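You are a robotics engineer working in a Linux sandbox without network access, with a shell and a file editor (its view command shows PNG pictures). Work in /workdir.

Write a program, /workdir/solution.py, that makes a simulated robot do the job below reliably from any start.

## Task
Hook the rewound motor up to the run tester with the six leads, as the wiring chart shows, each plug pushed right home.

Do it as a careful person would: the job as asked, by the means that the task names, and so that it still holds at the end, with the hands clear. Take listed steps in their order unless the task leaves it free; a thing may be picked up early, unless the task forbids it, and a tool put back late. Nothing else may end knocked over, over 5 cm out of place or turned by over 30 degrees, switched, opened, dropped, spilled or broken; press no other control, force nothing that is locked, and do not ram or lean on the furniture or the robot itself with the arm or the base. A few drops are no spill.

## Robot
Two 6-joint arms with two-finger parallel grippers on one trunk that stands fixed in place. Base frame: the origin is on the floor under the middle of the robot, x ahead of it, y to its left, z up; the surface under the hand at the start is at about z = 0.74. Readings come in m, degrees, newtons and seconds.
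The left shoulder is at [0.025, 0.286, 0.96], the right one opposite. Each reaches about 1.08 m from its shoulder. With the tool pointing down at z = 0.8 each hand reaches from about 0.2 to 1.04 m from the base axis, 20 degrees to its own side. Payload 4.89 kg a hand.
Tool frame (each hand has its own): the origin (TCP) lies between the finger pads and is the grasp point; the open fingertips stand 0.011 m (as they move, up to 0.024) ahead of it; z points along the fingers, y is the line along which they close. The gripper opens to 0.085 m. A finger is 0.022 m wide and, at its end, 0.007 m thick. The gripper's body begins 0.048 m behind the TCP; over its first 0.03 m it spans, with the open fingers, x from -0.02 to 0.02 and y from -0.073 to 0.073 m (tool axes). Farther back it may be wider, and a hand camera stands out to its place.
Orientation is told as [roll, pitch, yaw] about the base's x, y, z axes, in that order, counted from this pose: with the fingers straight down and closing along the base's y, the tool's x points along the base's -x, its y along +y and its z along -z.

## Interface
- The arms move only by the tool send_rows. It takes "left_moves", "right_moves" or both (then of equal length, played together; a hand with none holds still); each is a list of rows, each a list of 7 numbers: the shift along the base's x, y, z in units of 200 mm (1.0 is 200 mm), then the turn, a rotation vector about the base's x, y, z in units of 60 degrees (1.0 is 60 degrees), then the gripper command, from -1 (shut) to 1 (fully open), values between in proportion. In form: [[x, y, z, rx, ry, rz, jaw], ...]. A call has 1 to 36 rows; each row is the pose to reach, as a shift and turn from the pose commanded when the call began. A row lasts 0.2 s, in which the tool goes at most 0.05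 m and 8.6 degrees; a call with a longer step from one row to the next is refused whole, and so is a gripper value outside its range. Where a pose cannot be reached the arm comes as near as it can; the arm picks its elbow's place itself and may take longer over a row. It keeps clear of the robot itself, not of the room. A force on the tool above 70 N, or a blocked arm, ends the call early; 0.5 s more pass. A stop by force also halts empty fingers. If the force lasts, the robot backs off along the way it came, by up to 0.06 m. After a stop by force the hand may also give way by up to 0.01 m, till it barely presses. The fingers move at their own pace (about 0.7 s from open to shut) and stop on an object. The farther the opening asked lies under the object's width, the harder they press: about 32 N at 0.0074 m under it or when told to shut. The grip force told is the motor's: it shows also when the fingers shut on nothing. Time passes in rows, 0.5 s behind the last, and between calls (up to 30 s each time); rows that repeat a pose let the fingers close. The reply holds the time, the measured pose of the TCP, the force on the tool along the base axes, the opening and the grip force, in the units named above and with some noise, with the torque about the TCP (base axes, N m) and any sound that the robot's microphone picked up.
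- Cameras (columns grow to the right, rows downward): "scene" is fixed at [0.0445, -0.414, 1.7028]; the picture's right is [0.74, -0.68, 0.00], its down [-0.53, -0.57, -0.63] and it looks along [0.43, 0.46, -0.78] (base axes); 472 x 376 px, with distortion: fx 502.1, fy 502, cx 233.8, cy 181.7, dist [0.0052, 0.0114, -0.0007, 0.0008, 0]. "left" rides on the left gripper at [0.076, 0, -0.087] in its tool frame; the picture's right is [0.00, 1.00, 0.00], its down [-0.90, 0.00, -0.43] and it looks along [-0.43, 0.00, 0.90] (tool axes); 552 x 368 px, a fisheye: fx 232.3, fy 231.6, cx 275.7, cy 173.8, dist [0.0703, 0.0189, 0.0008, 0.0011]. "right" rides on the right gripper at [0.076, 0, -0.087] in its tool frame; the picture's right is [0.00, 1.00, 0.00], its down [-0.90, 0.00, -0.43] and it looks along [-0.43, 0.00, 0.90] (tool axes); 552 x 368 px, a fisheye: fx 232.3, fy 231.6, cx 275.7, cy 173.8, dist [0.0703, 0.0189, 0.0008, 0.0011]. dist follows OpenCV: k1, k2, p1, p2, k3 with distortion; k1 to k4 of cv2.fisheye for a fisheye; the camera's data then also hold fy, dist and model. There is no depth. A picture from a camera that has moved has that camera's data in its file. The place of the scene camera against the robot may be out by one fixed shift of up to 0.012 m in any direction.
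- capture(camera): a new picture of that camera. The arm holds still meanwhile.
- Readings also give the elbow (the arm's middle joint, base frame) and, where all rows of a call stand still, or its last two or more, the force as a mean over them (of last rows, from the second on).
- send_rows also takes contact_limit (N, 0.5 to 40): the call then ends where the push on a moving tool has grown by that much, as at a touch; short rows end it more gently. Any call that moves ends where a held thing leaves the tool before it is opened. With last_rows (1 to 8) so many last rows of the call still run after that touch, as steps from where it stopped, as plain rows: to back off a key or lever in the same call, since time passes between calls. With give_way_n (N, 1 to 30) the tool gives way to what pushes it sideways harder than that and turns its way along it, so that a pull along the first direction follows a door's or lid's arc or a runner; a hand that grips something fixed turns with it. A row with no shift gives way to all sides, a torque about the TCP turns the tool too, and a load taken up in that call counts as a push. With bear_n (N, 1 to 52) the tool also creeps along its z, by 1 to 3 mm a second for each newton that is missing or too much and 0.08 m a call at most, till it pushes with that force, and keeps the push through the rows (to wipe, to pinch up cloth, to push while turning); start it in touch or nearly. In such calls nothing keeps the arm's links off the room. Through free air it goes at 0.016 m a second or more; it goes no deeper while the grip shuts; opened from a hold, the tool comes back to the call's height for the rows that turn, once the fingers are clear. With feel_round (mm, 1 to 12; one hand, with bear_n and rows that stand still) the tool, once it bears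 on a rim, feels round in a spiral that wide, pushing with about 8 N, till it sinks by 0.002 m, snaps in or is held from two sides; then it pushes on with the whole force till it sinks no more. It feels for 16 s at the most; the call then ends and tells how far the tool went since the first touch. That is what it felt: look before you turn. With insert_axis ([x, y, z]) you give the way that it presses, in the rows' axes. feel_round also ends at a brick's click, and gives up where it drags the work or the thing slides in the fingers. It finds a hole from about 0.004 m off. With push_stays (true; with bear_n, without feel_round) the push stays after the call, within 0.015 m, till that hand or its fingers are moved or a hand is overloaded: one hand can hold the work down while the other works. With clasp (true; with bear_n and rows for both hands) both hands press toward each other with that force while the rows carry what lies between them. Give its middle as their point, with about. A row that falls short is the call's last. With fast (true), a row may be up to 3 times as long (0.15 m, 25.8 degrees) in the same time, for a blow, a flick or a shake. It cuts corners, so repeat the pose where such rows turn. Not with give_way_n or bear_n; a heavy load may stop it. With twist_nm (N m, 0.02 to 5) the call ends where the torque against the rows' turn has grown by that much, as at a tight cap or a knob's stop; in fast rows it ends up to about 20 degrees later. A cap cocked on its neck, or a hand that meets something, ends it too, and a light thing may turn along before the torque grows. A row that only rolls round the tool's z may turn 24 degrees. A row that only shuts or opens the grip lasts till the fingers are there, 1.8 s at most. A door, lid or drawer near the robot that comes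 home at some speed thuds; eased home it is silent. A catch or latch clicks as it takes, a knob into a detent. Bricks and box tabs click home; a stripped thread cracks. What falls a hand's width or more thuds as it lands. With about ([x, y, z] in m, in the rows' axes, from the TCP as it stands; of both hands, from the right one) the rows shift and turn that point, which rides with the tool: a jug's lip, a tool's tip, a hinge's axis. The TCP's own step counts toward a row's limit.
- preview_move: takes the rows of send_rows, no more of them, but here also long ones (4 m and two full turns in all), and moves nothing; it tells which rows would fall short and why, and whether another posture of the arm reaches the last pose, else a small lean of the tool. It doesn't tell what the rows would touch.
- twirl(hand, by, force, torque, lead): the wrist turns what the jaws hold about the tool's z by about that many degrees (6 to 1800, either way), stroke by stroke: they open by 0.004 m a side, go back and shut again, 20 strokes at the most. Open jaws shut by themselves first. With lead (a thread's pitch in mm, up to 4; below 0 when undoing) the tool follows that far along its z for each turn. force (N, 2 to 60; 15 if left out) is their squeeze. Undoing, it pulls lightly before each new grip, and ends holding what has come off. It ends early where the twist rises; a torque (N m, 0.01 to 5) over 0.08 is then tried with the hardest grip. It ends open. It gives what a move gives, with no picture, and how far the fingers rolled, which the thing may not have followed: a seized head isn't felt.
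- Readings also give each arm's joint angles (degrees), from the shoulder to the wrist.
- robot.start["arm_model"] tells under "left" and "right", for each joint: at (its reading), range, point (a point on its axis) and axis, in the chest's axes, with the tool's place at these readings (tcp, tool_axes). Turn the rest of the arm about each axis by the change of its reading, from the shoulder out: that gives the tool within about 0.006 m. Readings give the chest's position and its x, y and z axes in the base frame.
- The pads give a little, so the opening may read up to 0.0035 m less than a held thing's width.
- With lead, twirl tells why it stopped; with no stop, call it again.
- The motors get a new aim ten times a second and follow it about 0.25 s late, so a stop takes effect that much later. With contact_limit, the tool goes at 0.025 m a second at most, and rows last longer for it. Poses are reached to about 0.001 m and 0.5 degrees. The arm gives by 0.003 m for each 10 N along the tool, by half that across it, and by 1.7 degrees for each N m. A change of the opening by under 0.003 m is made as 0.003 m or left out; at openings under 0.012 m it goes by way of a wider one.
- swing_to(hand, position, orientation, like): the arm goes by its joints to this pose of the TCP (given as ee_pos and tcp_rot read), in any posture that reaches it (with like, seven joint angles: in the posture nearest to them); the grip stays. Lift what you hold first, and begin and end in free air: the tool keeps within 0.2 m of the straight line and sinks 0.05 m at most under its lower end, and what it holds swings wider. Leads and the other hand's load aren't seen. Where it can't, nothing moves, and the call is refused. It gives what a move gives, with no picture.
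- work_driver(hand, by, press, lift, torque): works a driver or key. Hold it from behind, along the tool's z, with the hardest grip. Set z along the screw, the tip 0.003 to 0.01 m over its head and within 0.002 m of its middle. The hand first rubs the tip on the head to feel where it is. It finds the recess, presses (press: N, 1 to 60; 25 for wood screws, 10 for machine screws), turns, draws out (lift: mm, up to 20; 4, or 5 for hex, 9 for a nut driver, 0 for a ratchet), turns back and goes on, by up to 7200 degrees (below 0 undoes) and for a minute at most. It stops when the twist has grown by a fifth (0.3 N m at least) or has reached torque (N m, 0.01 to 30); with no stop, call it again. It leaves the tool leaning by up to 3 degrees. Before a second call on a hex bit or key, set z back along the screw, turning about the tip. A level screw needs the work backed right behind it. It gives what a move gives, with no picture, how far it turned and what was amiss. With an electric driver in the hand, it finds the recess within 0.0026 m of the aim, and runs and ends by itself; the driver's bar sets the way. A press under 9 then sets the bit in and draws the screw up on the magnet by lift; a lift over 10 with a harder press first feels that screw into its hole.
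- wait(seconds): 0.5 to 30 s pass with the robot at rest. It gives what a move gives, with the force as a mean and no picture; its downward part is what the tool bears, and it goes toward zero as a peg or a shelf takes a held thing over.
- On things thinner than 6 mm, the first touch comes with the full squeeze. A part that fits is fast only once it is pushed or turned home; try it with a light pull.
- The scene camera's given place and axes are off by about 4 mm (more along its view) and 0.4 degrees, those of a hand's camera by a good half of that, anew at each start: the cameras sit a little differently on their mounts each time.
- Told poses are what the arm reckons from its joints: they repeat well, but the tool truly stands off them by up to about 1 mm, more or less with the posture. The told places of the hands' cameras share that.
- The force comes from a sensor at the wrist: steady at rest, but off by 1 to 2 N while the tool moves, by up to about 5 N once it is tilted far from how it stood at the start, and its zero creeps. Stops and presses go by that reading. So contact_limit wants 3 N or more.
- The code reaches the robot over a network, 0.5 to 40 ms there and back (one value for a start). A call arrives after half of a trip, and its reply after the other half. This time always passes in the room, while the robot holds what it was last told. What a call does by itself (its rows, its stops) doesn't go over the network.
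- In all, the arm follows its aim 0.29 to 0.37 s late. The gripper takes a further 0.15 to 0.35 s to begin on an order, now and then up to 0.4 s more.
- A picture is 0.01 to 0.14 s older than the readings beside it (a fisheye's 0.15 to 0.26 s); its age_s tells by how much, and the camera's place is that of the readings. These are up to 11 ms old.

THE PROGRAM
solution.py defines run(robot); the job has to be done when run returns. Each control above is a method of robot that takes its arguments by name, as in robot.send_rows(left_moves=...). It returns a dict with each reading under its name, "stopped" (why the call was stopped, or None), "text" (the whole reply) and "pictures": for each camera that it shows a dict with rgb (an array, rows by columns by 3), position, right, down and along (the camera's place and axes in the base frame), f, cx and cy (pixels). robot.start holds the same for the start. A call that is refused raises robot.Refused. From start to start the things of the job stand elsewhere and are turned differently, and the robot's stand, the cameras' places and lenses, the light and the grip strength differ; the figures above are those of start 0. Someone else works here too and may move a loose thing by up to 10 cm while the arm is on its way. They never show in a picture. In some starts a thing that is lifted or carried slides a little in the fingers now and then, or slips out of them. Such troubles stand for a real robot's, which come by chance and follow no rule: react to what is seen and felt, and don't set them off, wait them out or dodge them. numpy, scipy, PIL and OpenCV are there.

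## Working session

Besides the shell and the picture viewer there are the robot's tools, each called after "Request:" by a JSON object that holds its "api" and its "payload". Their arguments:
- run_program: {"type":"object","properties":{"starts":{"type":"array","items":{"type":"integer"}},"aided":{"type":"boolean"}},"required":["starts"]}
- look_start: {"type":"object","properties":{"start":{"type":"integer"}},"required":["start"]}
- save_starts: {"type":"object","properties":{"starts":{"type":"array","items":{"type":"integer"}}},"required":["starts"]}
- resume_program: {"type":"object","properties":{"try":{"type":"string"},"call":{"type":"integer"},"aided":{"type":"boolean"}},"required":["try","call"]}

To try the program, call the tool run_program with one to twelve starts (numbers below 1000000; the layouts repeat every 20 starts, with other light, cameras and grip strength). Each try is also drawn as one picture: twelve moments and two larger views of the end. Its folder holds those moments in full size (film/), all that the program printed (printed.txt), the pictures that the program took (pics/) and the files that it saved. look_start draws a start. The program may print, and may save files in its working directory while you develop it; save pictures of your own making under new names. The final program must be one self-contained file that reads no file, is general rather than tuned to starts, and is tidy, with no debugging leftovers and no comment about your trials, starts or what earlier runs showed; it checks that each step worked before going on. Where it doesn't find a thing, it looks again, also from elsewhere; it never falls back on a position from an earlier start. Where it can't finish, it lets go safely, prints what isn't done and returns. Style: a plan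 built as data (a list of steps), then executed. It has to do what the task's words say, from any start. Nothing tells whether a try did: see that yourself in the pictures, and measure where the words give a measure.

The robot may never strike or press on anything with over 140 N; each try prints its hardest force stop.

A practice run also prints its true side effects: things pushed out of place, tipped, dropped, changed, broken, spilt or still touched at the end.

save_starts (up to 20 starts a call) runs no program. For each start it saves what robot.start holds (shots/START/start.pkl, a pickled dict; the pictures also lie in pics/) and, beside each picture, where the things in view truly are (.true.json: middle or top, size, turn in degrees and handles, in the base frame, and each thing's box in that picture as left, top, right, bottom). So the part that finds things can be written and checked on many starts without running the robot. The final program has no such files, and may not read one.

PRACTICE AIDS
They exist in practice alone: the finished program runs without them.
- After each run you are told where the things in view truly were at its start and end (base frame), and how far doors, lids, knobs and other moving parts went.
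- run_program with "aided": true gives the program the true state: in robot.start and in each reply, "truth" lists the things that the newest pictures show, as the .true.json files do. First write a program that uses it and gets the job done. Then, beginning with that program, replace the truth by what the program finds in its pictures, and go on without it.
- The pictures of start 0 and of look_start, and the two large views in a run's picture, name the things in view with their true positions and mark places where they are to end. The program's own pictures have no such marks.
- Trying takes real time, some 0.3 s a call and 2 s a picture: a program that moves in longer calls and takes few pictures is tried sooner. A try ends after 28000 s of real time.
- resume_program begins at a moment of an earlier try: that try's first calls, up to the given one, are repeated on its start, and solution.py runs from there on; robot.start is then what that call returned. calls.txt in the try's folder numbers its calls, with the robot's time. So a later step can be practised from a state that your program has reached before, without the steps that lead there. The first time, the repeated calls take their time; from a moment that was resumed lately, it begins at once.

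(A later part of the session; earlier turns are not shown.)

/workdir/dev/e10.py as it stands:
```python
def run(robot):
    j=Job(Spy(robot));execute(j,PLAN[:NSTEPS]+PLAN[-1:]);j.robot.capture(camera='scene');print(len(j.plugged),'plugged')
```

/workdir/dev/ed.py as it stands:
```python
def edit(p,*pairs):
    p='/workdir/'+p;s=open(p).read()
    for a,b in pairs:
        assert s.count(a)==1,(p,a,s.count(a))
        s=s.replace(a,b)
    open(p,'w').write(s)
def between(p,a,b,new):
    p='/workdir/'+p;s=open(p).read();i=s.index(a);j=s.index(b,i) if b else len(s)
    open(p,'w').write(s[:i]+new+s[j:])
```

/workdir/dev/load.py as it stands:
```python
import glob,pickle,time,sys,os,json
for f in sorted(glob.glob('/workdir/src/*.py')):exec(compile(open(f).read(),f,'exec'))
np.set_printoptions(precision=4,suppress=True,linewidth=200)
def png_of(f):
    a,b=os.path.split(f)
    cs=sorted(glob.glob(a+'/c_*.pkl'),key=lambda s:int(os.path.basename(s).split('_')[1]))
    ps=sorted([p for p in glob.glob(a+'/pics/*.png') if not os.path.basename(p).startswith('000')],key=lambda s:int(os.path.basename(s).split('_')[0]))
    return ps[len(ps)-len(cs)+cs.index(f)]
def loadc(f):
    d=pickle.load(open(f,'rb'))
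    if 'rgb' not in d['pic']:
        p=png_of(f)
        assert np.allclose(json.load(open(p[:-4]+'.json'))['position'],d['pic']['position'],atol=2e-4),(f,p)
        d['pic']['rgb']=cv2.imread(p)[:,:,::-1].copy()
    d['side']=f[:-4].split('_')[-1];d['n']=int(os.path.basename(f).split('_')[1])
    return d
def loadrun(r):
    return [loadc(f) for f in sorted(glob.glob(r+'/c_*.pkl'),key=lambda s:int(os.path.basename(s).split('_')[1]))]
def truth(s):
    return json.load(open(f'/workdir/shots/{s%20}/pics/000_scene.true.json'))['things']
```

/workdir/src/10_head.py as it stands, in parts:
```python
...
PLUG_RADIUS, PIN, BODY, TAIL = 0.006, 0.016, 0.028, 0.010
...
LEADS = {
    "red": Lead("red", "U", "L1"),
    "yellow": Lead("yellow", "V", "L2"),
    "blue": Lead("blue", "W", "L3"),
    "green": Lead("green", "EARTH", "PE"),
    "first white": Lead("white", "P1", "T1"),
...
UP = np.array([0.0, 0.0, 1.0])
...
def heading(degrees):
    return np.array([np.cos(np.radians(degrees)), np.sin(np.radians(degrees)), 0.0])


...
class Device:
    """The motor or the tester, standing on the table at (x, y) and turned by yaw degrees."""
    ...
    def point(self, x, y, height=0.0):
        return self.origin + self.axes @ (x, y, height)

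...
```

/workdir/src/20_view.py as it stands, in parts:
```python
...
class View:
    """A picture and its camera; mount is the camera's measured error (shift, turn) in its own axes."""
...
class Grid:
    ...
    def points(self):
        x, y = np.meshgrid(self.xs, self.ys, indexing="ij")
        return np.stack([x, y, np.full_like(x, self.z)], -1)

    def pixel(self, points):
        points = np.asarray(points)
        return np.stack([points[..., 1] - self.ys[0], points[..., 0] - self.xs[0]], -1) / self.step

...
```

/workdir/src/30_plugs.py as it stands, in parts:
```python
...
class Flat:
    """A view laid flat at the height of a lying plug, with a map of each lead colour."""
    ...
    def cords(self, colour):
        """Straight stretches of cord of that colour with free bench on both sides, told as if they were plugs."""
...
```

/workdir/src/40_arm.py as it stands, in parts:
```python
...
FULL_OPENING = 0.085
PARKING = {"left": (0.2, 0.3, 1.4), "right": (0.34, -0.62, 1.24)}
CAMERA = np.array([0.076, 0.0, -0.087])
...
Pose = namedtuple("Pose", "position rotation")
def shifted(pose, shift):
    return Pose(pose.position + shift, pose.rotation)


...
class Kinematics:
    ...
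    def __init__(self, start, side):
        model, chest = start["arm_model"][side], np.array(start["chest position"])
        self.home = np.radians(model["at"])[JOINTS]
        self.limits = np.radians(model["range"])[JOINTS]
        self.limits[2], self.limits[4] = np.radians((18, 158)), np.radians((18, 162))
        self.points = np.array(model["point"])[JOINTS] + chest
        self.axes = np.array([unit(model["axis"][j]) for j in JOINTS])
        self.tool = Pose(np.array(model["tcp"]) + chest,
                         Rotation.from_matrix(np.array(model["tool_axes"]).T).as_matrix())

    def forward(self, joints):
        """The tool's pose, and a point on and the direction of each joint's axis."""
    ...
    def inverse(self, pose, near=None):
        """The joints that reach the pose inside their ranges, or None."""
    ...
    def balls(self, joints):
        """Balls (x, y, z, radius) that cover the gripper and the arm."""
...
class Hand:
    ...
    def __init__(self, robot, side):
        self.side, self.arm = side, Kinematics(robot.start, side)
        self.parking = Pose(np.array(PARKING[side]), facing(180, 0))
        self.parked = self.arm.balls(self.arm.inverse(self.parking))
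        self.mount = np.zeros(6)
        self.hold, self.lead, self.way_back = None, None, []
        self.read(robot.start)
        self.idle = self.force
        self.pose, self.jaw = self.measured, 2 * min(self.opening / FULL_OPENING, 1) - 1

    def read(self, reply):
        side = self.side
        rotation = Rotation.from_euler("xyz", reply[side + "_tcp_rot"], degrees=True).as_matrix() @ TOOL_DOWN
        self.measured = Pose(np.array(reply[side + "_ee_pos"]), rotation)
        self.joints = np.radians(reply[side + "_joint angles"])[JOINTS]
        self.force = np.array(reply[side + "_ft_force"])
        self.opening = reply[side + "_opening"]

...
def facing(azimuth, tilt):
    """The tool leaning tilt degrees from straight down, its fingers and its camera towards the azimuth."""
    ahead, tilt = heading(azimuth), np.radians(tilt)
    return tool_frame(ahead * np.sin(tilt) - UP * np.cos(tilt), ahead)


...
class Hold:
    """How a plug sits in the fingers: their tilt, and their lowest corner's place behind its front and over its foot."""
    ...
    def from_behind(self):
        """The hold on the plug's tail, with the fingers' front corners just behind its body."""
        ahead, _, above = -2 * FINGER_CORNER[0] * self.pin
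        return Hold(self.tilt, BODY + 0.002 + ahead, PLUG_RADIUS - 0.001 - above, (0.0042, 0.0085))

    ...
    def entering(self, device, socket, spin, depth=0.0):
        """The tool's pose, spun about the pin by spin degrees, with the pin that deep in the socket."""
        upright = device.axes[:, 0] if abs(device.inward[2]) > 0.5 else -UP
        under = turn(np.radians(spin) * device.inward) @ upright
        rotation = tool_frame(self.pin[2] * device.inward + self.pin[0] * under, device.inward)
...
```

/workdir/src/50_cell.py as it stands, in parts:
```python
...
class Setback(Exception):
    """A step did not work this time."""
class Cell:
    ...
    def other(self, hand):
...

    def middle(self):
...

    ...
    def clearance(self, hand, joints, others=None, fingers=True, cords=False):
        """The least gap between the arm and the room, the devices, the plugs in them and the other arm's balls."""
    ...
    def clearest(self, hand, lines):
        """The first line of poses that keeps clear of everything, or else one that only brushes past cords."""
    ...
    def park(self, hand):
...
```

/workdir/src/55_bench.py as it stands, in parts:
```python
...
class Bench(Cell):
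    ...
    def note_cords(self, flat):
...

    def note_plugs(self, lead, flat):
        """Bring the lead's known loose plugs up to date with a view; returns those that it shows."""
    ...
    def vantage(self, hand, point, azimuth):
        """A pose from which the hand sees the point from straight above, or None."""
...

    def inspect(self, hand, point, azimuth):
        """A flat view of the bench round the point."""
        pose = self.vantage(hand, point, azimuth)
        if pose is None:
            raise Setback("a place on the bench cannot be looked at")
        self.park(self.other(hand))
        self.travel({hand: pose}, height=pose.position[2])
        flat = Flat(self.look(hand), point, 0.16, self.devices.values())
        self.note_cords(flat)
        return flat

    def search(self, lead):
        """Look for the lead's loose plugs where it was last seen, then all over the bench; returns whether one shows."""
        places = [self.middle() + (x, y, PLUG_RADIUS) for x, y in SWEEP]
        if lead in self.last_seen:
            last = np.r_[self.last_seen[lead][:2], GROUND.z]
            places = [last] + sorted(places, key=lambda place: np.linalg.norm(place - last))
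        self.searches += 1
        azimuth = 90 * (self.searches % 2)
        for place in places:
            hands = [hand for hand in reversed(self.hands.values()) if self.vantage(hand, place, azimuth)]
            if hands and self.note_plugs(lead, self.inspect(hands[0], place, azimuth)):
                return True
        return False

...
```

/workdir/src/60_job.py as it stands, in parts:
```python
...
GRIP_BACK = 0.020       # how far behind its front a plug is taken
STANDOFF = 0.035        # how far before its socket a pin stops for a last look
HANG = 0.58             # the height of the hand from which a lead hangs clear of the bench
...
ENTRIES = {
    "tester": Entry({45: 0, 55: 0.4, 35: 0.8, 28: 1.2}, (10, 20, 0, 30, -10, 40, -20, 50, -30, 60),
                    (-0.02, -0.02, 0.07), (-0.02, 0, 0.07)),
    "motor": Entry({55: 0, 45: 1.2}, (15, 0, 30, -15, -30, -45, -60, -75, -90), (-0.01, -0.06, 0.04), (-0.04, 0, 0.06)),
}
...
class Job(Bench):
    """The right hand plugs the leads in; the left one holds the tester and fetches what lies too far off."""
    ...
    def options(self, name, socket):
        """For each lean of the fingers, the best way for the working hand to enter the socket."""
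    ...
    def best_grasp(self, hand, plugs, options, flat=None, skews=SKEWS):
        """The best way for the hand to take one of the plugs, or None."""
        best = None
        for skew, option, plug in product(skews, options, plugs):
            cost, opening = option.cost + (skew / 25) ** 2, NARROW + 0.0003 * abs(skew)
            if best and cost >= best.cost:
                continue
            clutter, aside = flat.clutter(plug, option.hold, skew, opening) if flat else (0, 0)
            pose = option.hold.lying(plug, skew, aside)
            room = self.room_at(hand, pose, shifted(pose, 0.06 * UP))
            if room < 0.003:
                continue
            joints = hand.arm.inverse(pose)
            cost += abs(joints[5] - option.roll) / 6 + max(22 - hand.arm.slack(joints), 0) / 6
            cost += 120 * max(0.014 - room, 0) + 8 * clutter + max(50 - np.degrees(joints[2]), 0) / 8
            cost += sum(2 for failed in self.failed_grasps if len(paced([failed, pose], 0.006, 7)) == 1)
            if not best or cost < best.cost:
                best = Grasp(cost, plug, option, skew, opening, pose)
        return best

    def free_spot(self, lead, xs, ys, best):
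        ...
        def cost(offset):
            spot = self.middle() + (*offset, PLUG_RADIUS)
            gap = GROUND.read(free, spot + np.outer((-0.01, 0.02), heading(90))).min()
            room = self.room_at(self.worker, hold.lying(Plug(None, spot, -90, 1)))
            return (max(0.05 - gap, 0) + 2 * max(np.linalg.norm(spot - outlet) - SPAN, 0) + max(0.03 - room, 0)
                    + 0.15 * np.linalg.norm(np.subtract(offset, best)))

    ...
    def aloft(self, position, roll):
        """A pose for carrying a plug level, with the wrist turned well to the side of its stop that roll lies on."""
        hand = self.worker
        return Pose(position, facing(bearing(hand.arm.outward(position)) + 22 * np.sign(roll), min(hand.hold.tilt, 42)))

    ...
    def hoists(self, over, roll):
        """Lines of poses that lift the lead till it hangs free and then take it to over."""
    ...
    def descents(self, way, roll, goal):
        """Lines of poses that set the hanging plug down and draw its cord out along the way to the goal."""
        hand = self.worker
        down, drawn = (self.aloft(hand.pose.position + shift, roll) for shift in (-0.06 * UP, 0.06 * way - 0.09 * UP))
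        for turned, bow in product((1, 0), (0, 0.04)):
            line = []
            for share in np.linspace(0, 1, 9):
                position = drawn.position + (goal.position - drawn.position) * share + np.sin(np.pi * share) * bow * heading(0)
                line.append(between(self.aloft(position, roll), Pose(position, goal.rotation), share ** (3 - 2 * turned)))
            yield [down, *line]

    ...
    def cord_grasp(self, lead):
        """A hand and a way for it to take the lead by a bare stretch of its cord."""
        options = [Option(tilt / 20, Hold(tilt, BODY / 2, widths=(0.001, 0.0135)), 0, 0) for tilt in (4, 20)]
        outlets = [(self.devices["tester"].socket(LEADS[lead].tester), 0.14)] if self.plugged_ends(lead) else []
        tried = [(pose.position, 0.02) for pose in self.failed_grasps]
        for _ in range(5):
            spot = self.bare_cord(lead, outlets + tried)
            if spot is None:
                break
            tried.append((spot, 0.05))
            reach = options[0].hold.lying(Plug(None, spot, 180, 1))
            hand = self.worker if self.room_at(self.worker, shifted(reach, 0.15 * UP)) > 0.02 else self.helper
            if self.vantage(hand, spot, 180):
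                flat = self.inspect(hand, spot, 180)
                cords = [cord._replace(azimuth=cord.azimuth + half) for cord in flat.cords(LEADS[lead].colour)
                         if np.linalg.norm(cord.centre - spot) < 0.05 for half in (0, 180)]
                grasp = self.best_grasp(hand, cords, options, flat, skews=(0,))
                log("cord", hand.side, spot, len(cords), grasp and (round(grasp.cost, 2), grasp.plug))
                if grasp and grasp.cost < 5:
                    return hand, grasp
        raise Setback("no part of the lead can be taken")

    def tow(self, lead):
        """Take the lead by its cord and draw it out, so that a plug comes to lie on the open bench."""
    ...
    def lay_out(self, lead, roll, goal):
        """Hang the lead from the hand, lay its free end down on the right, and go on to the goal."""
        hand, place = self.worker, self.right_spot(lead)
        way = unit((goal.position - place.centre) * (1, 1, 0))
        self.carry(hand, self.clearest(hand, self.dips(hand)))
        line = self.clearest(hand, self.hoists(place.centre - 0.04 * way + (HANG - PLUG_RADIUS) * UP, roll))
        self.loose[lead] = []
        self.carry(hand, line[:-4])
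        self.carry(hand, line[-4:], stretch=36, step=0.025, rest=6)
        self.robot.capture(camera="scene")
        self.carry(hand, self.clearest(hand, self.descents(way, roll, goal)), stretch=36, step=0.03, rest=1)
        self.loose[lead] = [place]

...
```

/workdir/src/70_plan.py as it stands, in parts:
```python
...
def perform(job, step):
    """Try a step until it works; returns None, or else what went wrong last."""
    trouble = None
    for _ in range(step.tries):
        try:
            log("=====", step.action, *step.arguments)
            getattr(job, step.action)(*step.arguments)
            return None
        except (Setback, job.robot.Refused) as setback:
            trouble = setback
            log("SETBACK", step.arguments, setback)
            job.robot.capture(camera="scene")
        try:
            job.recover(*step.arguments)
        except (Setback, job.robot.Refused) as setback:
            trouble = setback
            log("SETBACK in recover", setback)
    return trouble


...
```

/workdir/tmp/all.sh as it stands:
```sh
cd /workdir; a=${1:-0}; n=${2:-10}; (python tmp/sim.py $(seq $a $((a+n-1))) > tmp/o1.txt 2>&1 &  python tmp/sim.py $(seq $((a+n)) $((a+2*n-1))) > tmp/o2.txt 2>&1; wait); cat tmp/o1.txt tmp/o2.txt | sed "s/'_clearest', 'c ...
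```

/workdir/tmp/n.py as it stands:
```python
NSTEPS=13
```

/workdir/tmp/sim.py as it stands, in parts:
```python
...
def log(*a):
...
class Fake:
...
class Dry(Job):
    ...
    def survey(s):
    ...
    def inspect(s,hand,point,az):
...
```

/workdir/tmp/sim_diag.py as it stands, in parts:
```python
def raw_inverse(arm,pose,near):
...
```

```bash
cd /workdir; python - <<'EOF'
exec(open('/workdir/dev/ed.py').read())
edit('src/40_arm.py',('(18, 158))','(18, 158.5))'))
edit('src/60_job.py',('for turned, bow in product((1, 0), (0, 0.04)):','for power, bow in product((1, 3, 0.5), (0, 0.04, 0.08)):'),('share ** (3 - 2 * turned)','share ** power'),
('{45: 0, 55: 0.4, 35: 0.8, 28: 1.2}, (10, 20, 0, 30, -10, 40, -20, 50, -30, 60)','{45: 0, 55: 0.4, 35: 0.8, 28: 1.2}, (10, 20, 0, 30, -10, 40, -20, 50, -30, 60, -40, -50)'),
('''                    + 0.15 * np.linalg.norm(np.subtract(offset, best)))''','''                    + 0.15 * np.linalg.norm(np.subtract(offset, best)) + 0.6 * max(0.6 - np.hypot(*spot[:2]), 0) * (spot[1] < -0.3))'''))
EOF
V=1 N=400 python tmp/sim.py 27 | tail -12 | cut -c1-200; cat > tmp/t9.py <<'EOF'
exec(open('/workdir/tmp/sim.py').read().split("if __name__")[0])
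r=Fake(41);j=Dry(r);j.n=41;j.survey();print({n:d.pose for n,d in j.devices.items()})
h=j.worker;d=j.devices['tester']
for tilt in (20,28,35,45,55,65):
    o=[]
    for spin in range(-70,81,10):
        hold=Hold(tilt,GRIP_BACK);b=hold.entering(d,'T2',spin,-STANDOFF)
        ps=[hold.entering(d,'T2',spin,PIN),hold.from_behind().entering(d,'T2',spin,PIN),b,shifted(b,ENTRIES['tester'].approach)]
        q=[raw_inverse(h.arm,p,h.arm.home)[0] for p in ps]
        o.append('%d:%d/%d'%(spin,max(x[2] for x in q),1000*min(j.clearance(h,np.radians(x),fingers=False) for x in q)))
    print(tilt,*o)
EOF
python tmp/t9.py
```

```text
   check motor [] 0 [0. 0. 0.] 
   check motor [] 0 [0. 0. 0.] 
   far cost right 2.87 
   BRING OUT 
   spot [-0.2   0.04] 0.007 
   spot [-0.13 -0.46] 0.009 
   far cost left 0.41 
   grasp left 0.41 [0.345  0.4388] 154 tilt 35 spin 0 skew 0 (0, 0) 
   touch 0 
   far cost right 0.16 
   grasp right 0.59 [0.3434 0.063 ] -70 tilt 55 spin 0 skew 0 (0, 0) 
   touch 0
{'motor': array([ 0.573 ,  0.0606, -6.2242]), 'tester': array([ 0.5369, -0.1982, -0.9013])}
20 -70:128/-28 -60:132/-27 -50:134/-9 -40:137/8 -30:140/8 -20:142/12 -10:145/11 0:147/15 10:149/14 20:151/10 30:153/6 40:153/13 50:152/6 60:150/11 70:147/12 80:142/-2
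28 -70:135/-28 -60:138/-26 -50:140/2 -40:142/15 -30:145/20 -20:148/21 -10:150/22 0:153/17 10:155/16 20:157/17 30:158/16 40:159/20 50:158/22 60:157/20 70:154/10 80:149/-5
35 -70:140/-16 -60:142/-16 -50:144/4 -40:146/23 -30:149/27 -20:152/24 -10:155/26 0:158/27 10:160/25 20:162/28 30:164/20 40:165/17 50:164/22 60:163/23 70:160/8 80:155/-7
45 -70:140/-20 -60:144/16 -50:148/20 -40:151/31 -30:154/35 -20:157/33 -10:160/34 0:163/29 10:166/18 20:169/7 30:171/1 40:173/-3 50:174/-5 60:173/-3 70:170/-1 80:164/-46
55 -70:140/-51 -60:145/-22 -50:149/0 -40:153/18 -30:156/35 -20:160/42 -10:163/31 0:166/18 10:169/6 20:172/-3 30:174/-9 40:175/-13 50:176/-75 60:178/-198 70:180/-232 80:184/-111
65 -70:142/-72 -60:146/-53 -50:150/-36 -40:153/-23 -30:156/-10 -20:159/-3 -10:162/0 0:164/-1 10:166/-2 20:168/-6 30:168/-12 40:168/-23 50:167/-43 60:166/-94 70:165/-123 80:165/-145
```

```bash
cd /workdir; sed -i 's/28: 1.2}, (10/28: 1.2, 21: 1.8}, (10/' src/60_job.py; N=2 sh tmp/all.sh 0 35
```

```text
0 [] 1 [w2] 2 [w2] 3 [w2] 4 [w2] 5 [] 6 [w2] 7 [w2] 8 [w2] 9 [green, w1, w2] 10 [w2] 11 [w2] 12 [w2] 13 [w1, w2] 14 [] 15 [w2] 16 [] 17 [red, w2] 18 [w2] 19 [w1, w2] 20 [] 21 [w2] 22 [w2] 23 [w2] 24 [] 25 [w2] 26 [w2] 27 [w1, w2]  
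      from [ 62.  61.  44. 105.  88.  94.] 20 lines: gap(all,i,noarm,nocord) [-0.014, 9.0, -0.014, -0.014] of 17 

   SETBACK (plug_tester, (w2,)) NCW for the right hand in [plug_tester, lay_out, ]
28 [w2] 29 [w2] 30 [w2] 31 [w2] 32 [w2] 33 [w2] 34 [w2] 35 [] 36 [w2] 37 [w2] 38 [w2] 39 [w2] 40 [w2] 41 []  
      from [ 15.  13. 134. 146.  68.  89.] 20 lines: gap(all,i,noarm,nocord) [-0.004, 15.0, -0.004, -0.004] of 17 

   SETBACK (plug_tester, (w1,)) NCW for the right hand in [plug_tester, lay_out, ]
42 [w2] 43 [w2] 44 [] 45 [w2] 46 [w2] 47 [w2] 48 [w2] 49 [red] 50 [w2] 51 [red, w2] 52 [green, w2] 53 [w2] 54 [w2] 55 [red, w1, w2] 56 [w2] 57 [w2] 58 []  
      from [ 44.  64.  38. 105.  78. 102.] 20 lines: IK 9/17 [-0.18  0.38  0.48] (([ 47,  41,  37, 113,  89, 178]), 0.0) 

   SETBACK (plug_tester, (w2,)) NCW for the right hand in [plug_tester, lay_out, ]
59 [w2] 60 [w2] 61 [w2] 62 [w2] 63 [w2] 64 [w2] 65 [w2] 66 [w2] 67 [w2] 68 [w1, w2] 69 [red, w2] 
```

```bash
cd /workdir; cat > tmp/t9.py <<'EOF'
exec(open('/workdir/tmp/sim.py').read().split("if __name__")[0])
r=Fake(0)
for s in r.h:
  h=r.h[s];print(s,np.degrees(h.arm.inverse(h.parking)).round(),h.arm.points[0])
  for q in ([-10,-25,62,37,50,0],[-10,-25,62,37,130,0]):
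    p,pts,_=h.arm.forward(np.radians(q));print(q,p.position,p.rotation[:,2],pts[2:].round(2).tolist())
EOF
python tmp/t9.py
```

```text
left [ -6. -30.  67.  37.  90.  -6.] [0.0598 0.4199 0.9598]
[-10, -25, 62, 37, 50, 0] [0.264  0.1618 1.4727] [ 0.1115 -0.633  -0.766 ] [[-0.12, 0.38, 1.35], [0.12, 0.42, 1.66], [0.14, 0.3, 1.66], [0.25, 0.25, 1.58]]
[-10, -25, 62, 37, 130, 0] [0.2099 0.4682 1.4727] [-0.1118  0.633  -0.7661] [[-0.12, 0.38, 1.35], [0.12, 0.42, 1.66], [0.14, 0.3, 1.66], [0.23, 0.38, 1.58]]
right [-58. -21.  92.  71.  90. -58.] [ 0.0598 -0.4201  0.9598]
[-10, -25, 62, 37, 50, 0] [ 0.264  -0.1621  1.4726] [ 0.1115  0.6331 -0.766 ] [[-0.12, -0.38, 1.34], [0.12, -0.42, 1.66], [0.14, -0.3, 1.66], [0.25, -0.25, 1.58]]
[-10, -25, 62, 37, 130, 0] [ 0.2099 -0.4686  1.4727] [-0.1117 -0.633  -0.7661] [[-0.12, -0.38, 1.34], [0.12, -0.42, 1.66], [0.14, -0.3, 1.66], [0.23, -0.38, 1.58]]
```

```bash
cd /workdir; python - <<'EOF'
exec(open('/workdir/dev/ed.py').read())
edit('src/40_arm.py',('PARKING = {"left": (0.2, 0.3, 1.4), "right": (0.34, -0.62, 1.24)}','PARKING = {"left": (-10, -25, 62, 37, 130, 0), "right": (-58, -21, 92, 71, 90, -58)}'),
('''        self.parking = Pose(np.array(PARKING[side]), facing(180, 0))
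        self.parked = self.arm.balls(self.arm.inverse(self.parking))
''','''        self.parking = self.arm.forward(np.radians(PARKING[side]))[0]
        self.parked = self.arm.balls(np.radians(PARKING[side]))
'''))
edit('src/60_job.py',('''line = self.clearest(hand, self.hoists(place.centre - 0.04 * way + (HANG - PLUG_RADIUS) * UP, roll))''','''line = self.clearest(hand, self.hoists(place.centre - 0.04 * way + (HANG - PLUG_RADIUS) * UP, roll))'''),
('max(50 - np.degrees(joints[2]), 0) / 8','max(52 - np.degrees(joints[2]), 0) / 6'),
('0.6 * max(0.6 - np.hypot(*spot[:2]), 0) * (spot[1] < -0.3))','max(0.42 - spot[0], 0) * (spot[1] < -0.3))'))
EOF
N=2 sh tmp/all.sh 0 35
```

```text
0 [] 1 [w2] 2 [w2] 3 [w2] 4 [w2] 5 [] 6 [w2] 7 [w2] 8 [w2] 9 [green, w1, w2] 10 [w2] 11 [w2] 12 [w2] 13 [w1, w2] 14 [] 15 [w2] 16 [w2] 17 [red, w2] 18 [w2] 19 [w1, w2] 20 [] 21 [w2] 22 [w2] 23 [w2] 24 [] 25 [w2] 26 [w2] 27 [w1] 28 [w2] 29 [w2] 30 [w2] 31 [w2] 32 [w2] 33 [w2] 34 [w2] 35 [] 36 [w2] 37 [w2] 38 [w2] 39 [w2] 40 [w2] 41 []  
      from [ 15.  13. 134. 146.  68.  89.] 20 lines: gap(all,i,noarm,nocord) [-0.004, 15.0, -0.004, -0.004] of 17 

   SETBACK (plug_tester, (w1,)) NCW for the right hand in [plug_tester, lay_out, ]
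42 [w2] 43 [w2] 44 [] 45 [w2] 46 [w2] 47 [w2] 48 [w2] 49 [red] 50 [w2] 51 [red, w2] 52 [green, w2] 53 [w2] 54 [w2] 55 [red, w1, w2] 56 [w2] 57 [w2] 58 []  
      from [ 44.  64.  38. 105.  78. 102.] 20 lines: IK 9/17 [-0.18  0.38  0.48] (([ 47,  41,  37, 113,  89, 178]), 0.0) 

   SETBACK (plug_tester, (w2,)) NCW for the right hand in [plug_tester, lay_out, ]
59 [w2] 60 [w2] 61 [w2] 62 [w2] 63 [w2] 64 [w2] 65 [w2] 66 [w2] 67 [w2] 68 [w1, w2] 69 [red, green, w2] 
```

```bash
cd /workdir; sed -i 's/min(hand.hold.tilt, 42)/min(hand.hold.tilt, 36)/' src/60_job.py; python - <<'EOF'
exec(open('/workdir/dev/ed.py').read())
edit('src/70_plan.py',('''        except (Setback, job.robot.Refused) as setback:
            trouble = setback
            log("SETBACK", step.arguments, setback)''','''        except Exception as setback:
            trouble = setback
            log("SETBACK", step.arguments, setback, "" if isinstance(setback, Setback) else "CRASH " + repr(__import__("traceback").format_exc()))'''),
('''        except (Setback, job.robot.Refused) as setback:
            trouble = setback
            log("SETBACK in recover", setback)''','''        except Exception as setback:
            trouble = setback
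            log("SETBACK in recover", setback, "" if isinstance(setback, Setback) else "CRASH " + repr(__import__("traceback").format_exc()))'''))
EOF
cat > tmp/t9.py <<'EOF'
exec(open('/workdir/tmp/sim.py').read().split("if __name__")[0])
VERB=1
r=Fake(9);j=Dry(r);j.n=9;j.survey()
d=loadc(glob.glob('runs/015_start29/c_247_*')[0]);st=d['state']
j.devices={n:Device(n,*p) for n,p in st['devices'].items()};j.plugged=set(map(tuple,st['plugged']))
v=View(d['pic'],st['mounts'][d['side']])
def insp(hand,point,az):
    Dry.inspect(j,hand,point,az);f=Flat(v,point,.16,j.devices.values());j.note_cords(f);insp.f=f;return f
j.inspect=insp;insp(j.worker,np.array([.44,.03,.746]),180)
j.last_seen['green']=np.array([.44,.03,.746])
h,g=j.cord_grasp('green');f=insp.f
im=np.clip(f.rgb,0,255).astype(np.uint8)[:,:,::-1].copy();im=cv2.resize(im,None,fx=2,fy=2)
for c in f.cords('green')+f.cords('red'):
    a,b=(f.grid.pixel(c.centre+s*.008*heading(c.azimuth))*2 for s in(-1,1));cv2.line(im,a.astype(int),b.astype(int),(255,0,255),1)
cv2.circle(im,(f.grid.pixel(g.plug.centre)*2).astype(int),8,(0,255,255));cv2.imwrite('tmp/m.png',im[::-1,::-1])
Fake.o=None
Job.tow(j,'green');print(*OUT,sep='\n');print(j.loose['green'],r.t)
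EOF
python tmp/t9.py; N=2 sh tmp/all.sh 36 4
```

```text
36 [w2] 37 [w2] 38 [w2] 39 [w2] 40 [w2] 41 [] 42 [w2] 43 [w2] Traceback (most recent call last):
  File "/workdir/tmp/t9.py", line 11, in <module>
    h,g=j.cord_grasp('green');f=insp.f
        ~~~~~~~~~~~~^^^^^^^^^
  File "/workdir/src/60_job.py", line 300, in cord_grasp
    raise Setback("no part of the lead can be taken")
Setback: no part of the lead can be taken
```

View /workdir/tmp/m.png

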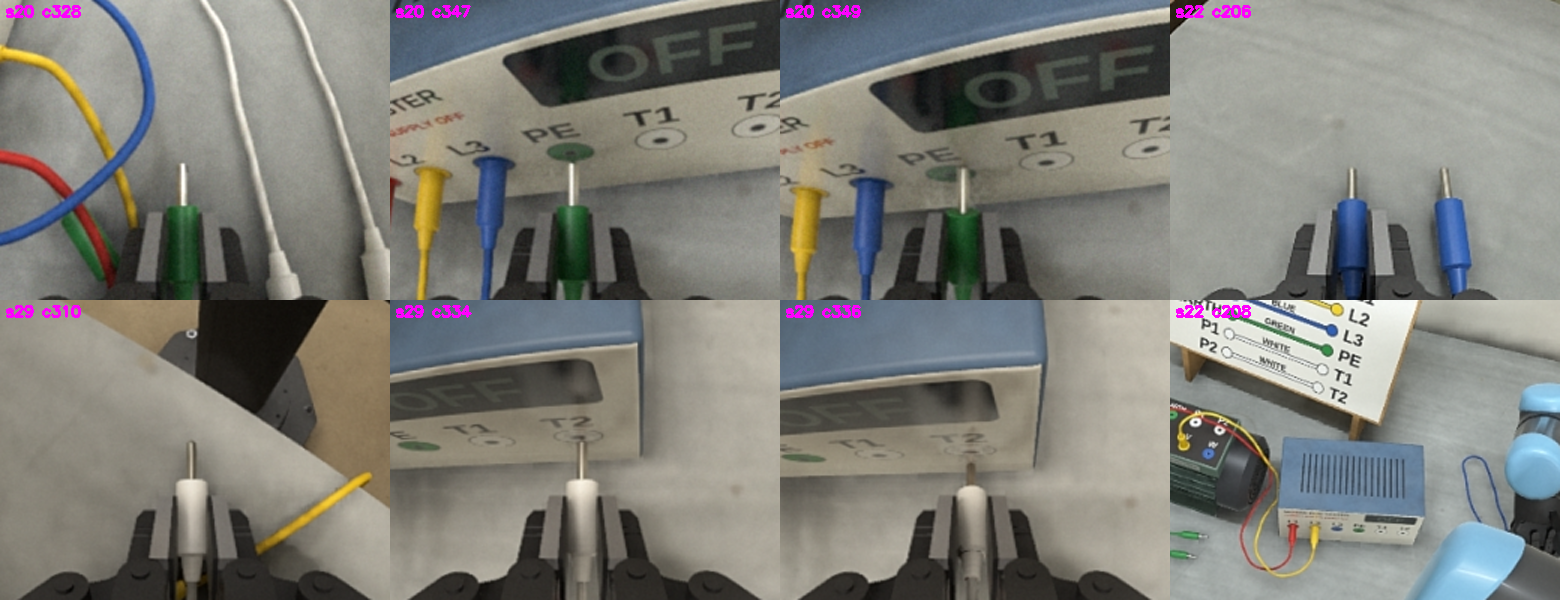

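```bash
cd /workdir; python - <<'EOF'
s=open('tmp/t9.py').read()
s=s.replace("h,g=j.cord_grasp('green');f=insp.f","try:h,g=j.cord_grasp('green')\nexcept Setback:g=None\nprint(*OUT,sep='\\n');OUT.clear();f=Flat(v,np.array([.44,.1,.746]),.2,j.devices.values())")
s=s.replace("cv2.circle(im,","g and cv2.circle(im,").replace("Job.tow(j,'green')","g and Job.tow(j,'green')")
open('tmp/t9.py','w').write(s)
EOF
python tmp/t9.py
```

```text
cord right [0.45  0.035 0.746] 2 None
cord right [0.43  0.19  0.746] 6 None
cord right [0.495 0.06  0.746] 2 None
cord right [0.435 0.24  0.746] 6 None
cord right [0.46  0.105 0.746] 0 None

[Plug(colour='green', centre=array([0.4684, 0.0022, 0.746 ]), azimuth=np.float64(-120.75), score=0.9682717338490687), Plug(colour='green', centre=array([0.4344, 0.0224, 0.746 ]), azimuth=np.float64(-120.0), score=0.9654533504036166)] 20.999999999999996
```

View /workdir/tmp/m.png

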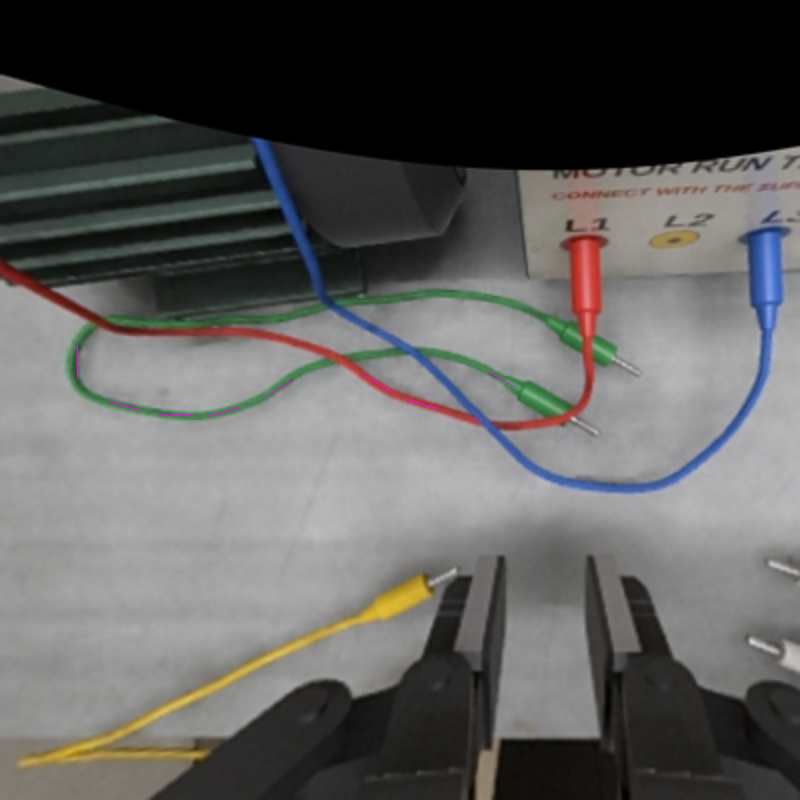

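```bash
cd /workdir; python - <<'EOF'
exec(open('/workdir/dev/ed.py').read())
between('src/60_job.py','            reach = options[0].hold','        raise Setback("no part of','''            viewer = self.viewer(spot, 180)
            if viewer:
                flat = self.inspect(viewer, spot, 180)
                cords = [cord._replace(azimuth=cord.azimuth + half) for cord in flat.cords(LEADS[lead].colour)
                         if np.linalg.norm(cord.centre - spot) < 0.06 for half in (0, 180)][:12]
                for hand in (self.worker, self.helper):
                    grasp = self.best_grasp(hand, cords, options, flat, skews=(0, 25, -25, 50, -50))
                    log("cord", hand.side, spot, len(cords), grasp and (round(grasp.cost, 2), grasp.skew, grasp.plug))
                    if grasp and grasp.cost < 6:
                        self.park(self.other(hand))
                        return hand, grasp
''')
edit('src/55_bench.py',('''            hands = [hand for hand in reversed(self.hands.values()) if self.vantage(hand, place, azimuth)]
            if hands and self.note_plugs(lead, self.inspect(hands[0], place, azimuth)):
''','''            viewer = self.viewer(place, azimuth)
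            if viewer and self.note_plugs(lead, self.inspect(viewer, place, azimuth)):
'''),('''    def inspect(self, hand, point, azimuth):''','''    def viewer(self, point, azimuth):
        """A hand that can look down on the point, or None."""
        hands = sorted(self.hands.values(), key=lambda hand: (hand.side == "left") == (point[1] < self.middle()[1] + 0.12))
        return next((hand for hand in hands if self.vantage(hand, point, azimuth)), None)

    def inspect(self, hand, point, azimuth):'''))
EOF
python tmp/t9.py | cut -c1-220
```

```text
cord right [0.45  0.035 0.746] 2 (np.float64(8.97), -50, Plug(colour='green', centre=array([0.451, 0.048, 0.746]), azimuth=240, score=np.float32(0.57506365)))
cord left [0.45  0.035 0.746] 2 (np.float64(9.0), -50, Plug(colour='green', centre=array([0.451, 0.048, 0.746]), azimuth=240, score=np.float32(0.57506365)))
cord right [0.43  0.19  0.746] 8 (np.float64(5.02), 50, Plug(colour='green', centre=array([0.434, 0.189, 0.746]), azimuth=105, score=np.float32(0.82478887)))
cord right [0.45  0.035 0.746] 2 (np.float64(8.97), -50, Plug(colour='green', centre=array([0.451, 0.048, 0.746]), azimuth=240, score=np.float32(0.57506365)))
cord left [0.45  0.035 0.746] 2 (np.float64(9.0), -50, Plug(colour='green', centre=array([0.451, 0.048, 0.746]), azimuth=240, score=np.float32(0.57506365)))
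cord right [0.43  0.19  0.746] 8 (np.float64(5.02), 50, Plug(colour='green', centre=array([0.434, 0.189, 0.746]), azimuth=105, score=np.float32(0.82478887)))
touch 0
spot [-0.1   -0.445] 0.012
spot [-0.1   -0.445] 0.012
[Plug(colour='green', centre=array([ 0.3528, -0.0585,  0.746 ]), azimuth=56.73841938903713, score=0.76), Plug(colour='green', centre=array([ 0.4279, -0.3957,  0.746 ]), azimuth=-90, score=0.76)] 72.30000000000003
```

```bash
cd /workdir; sed -i 's/grasp and grasp.cost < 6:/grasp and grasp.cost < 7:/' src/60_job.py; sh dev/build.sh dev/e10.py tmp/n.py
```

```text
1610 solution.py
```

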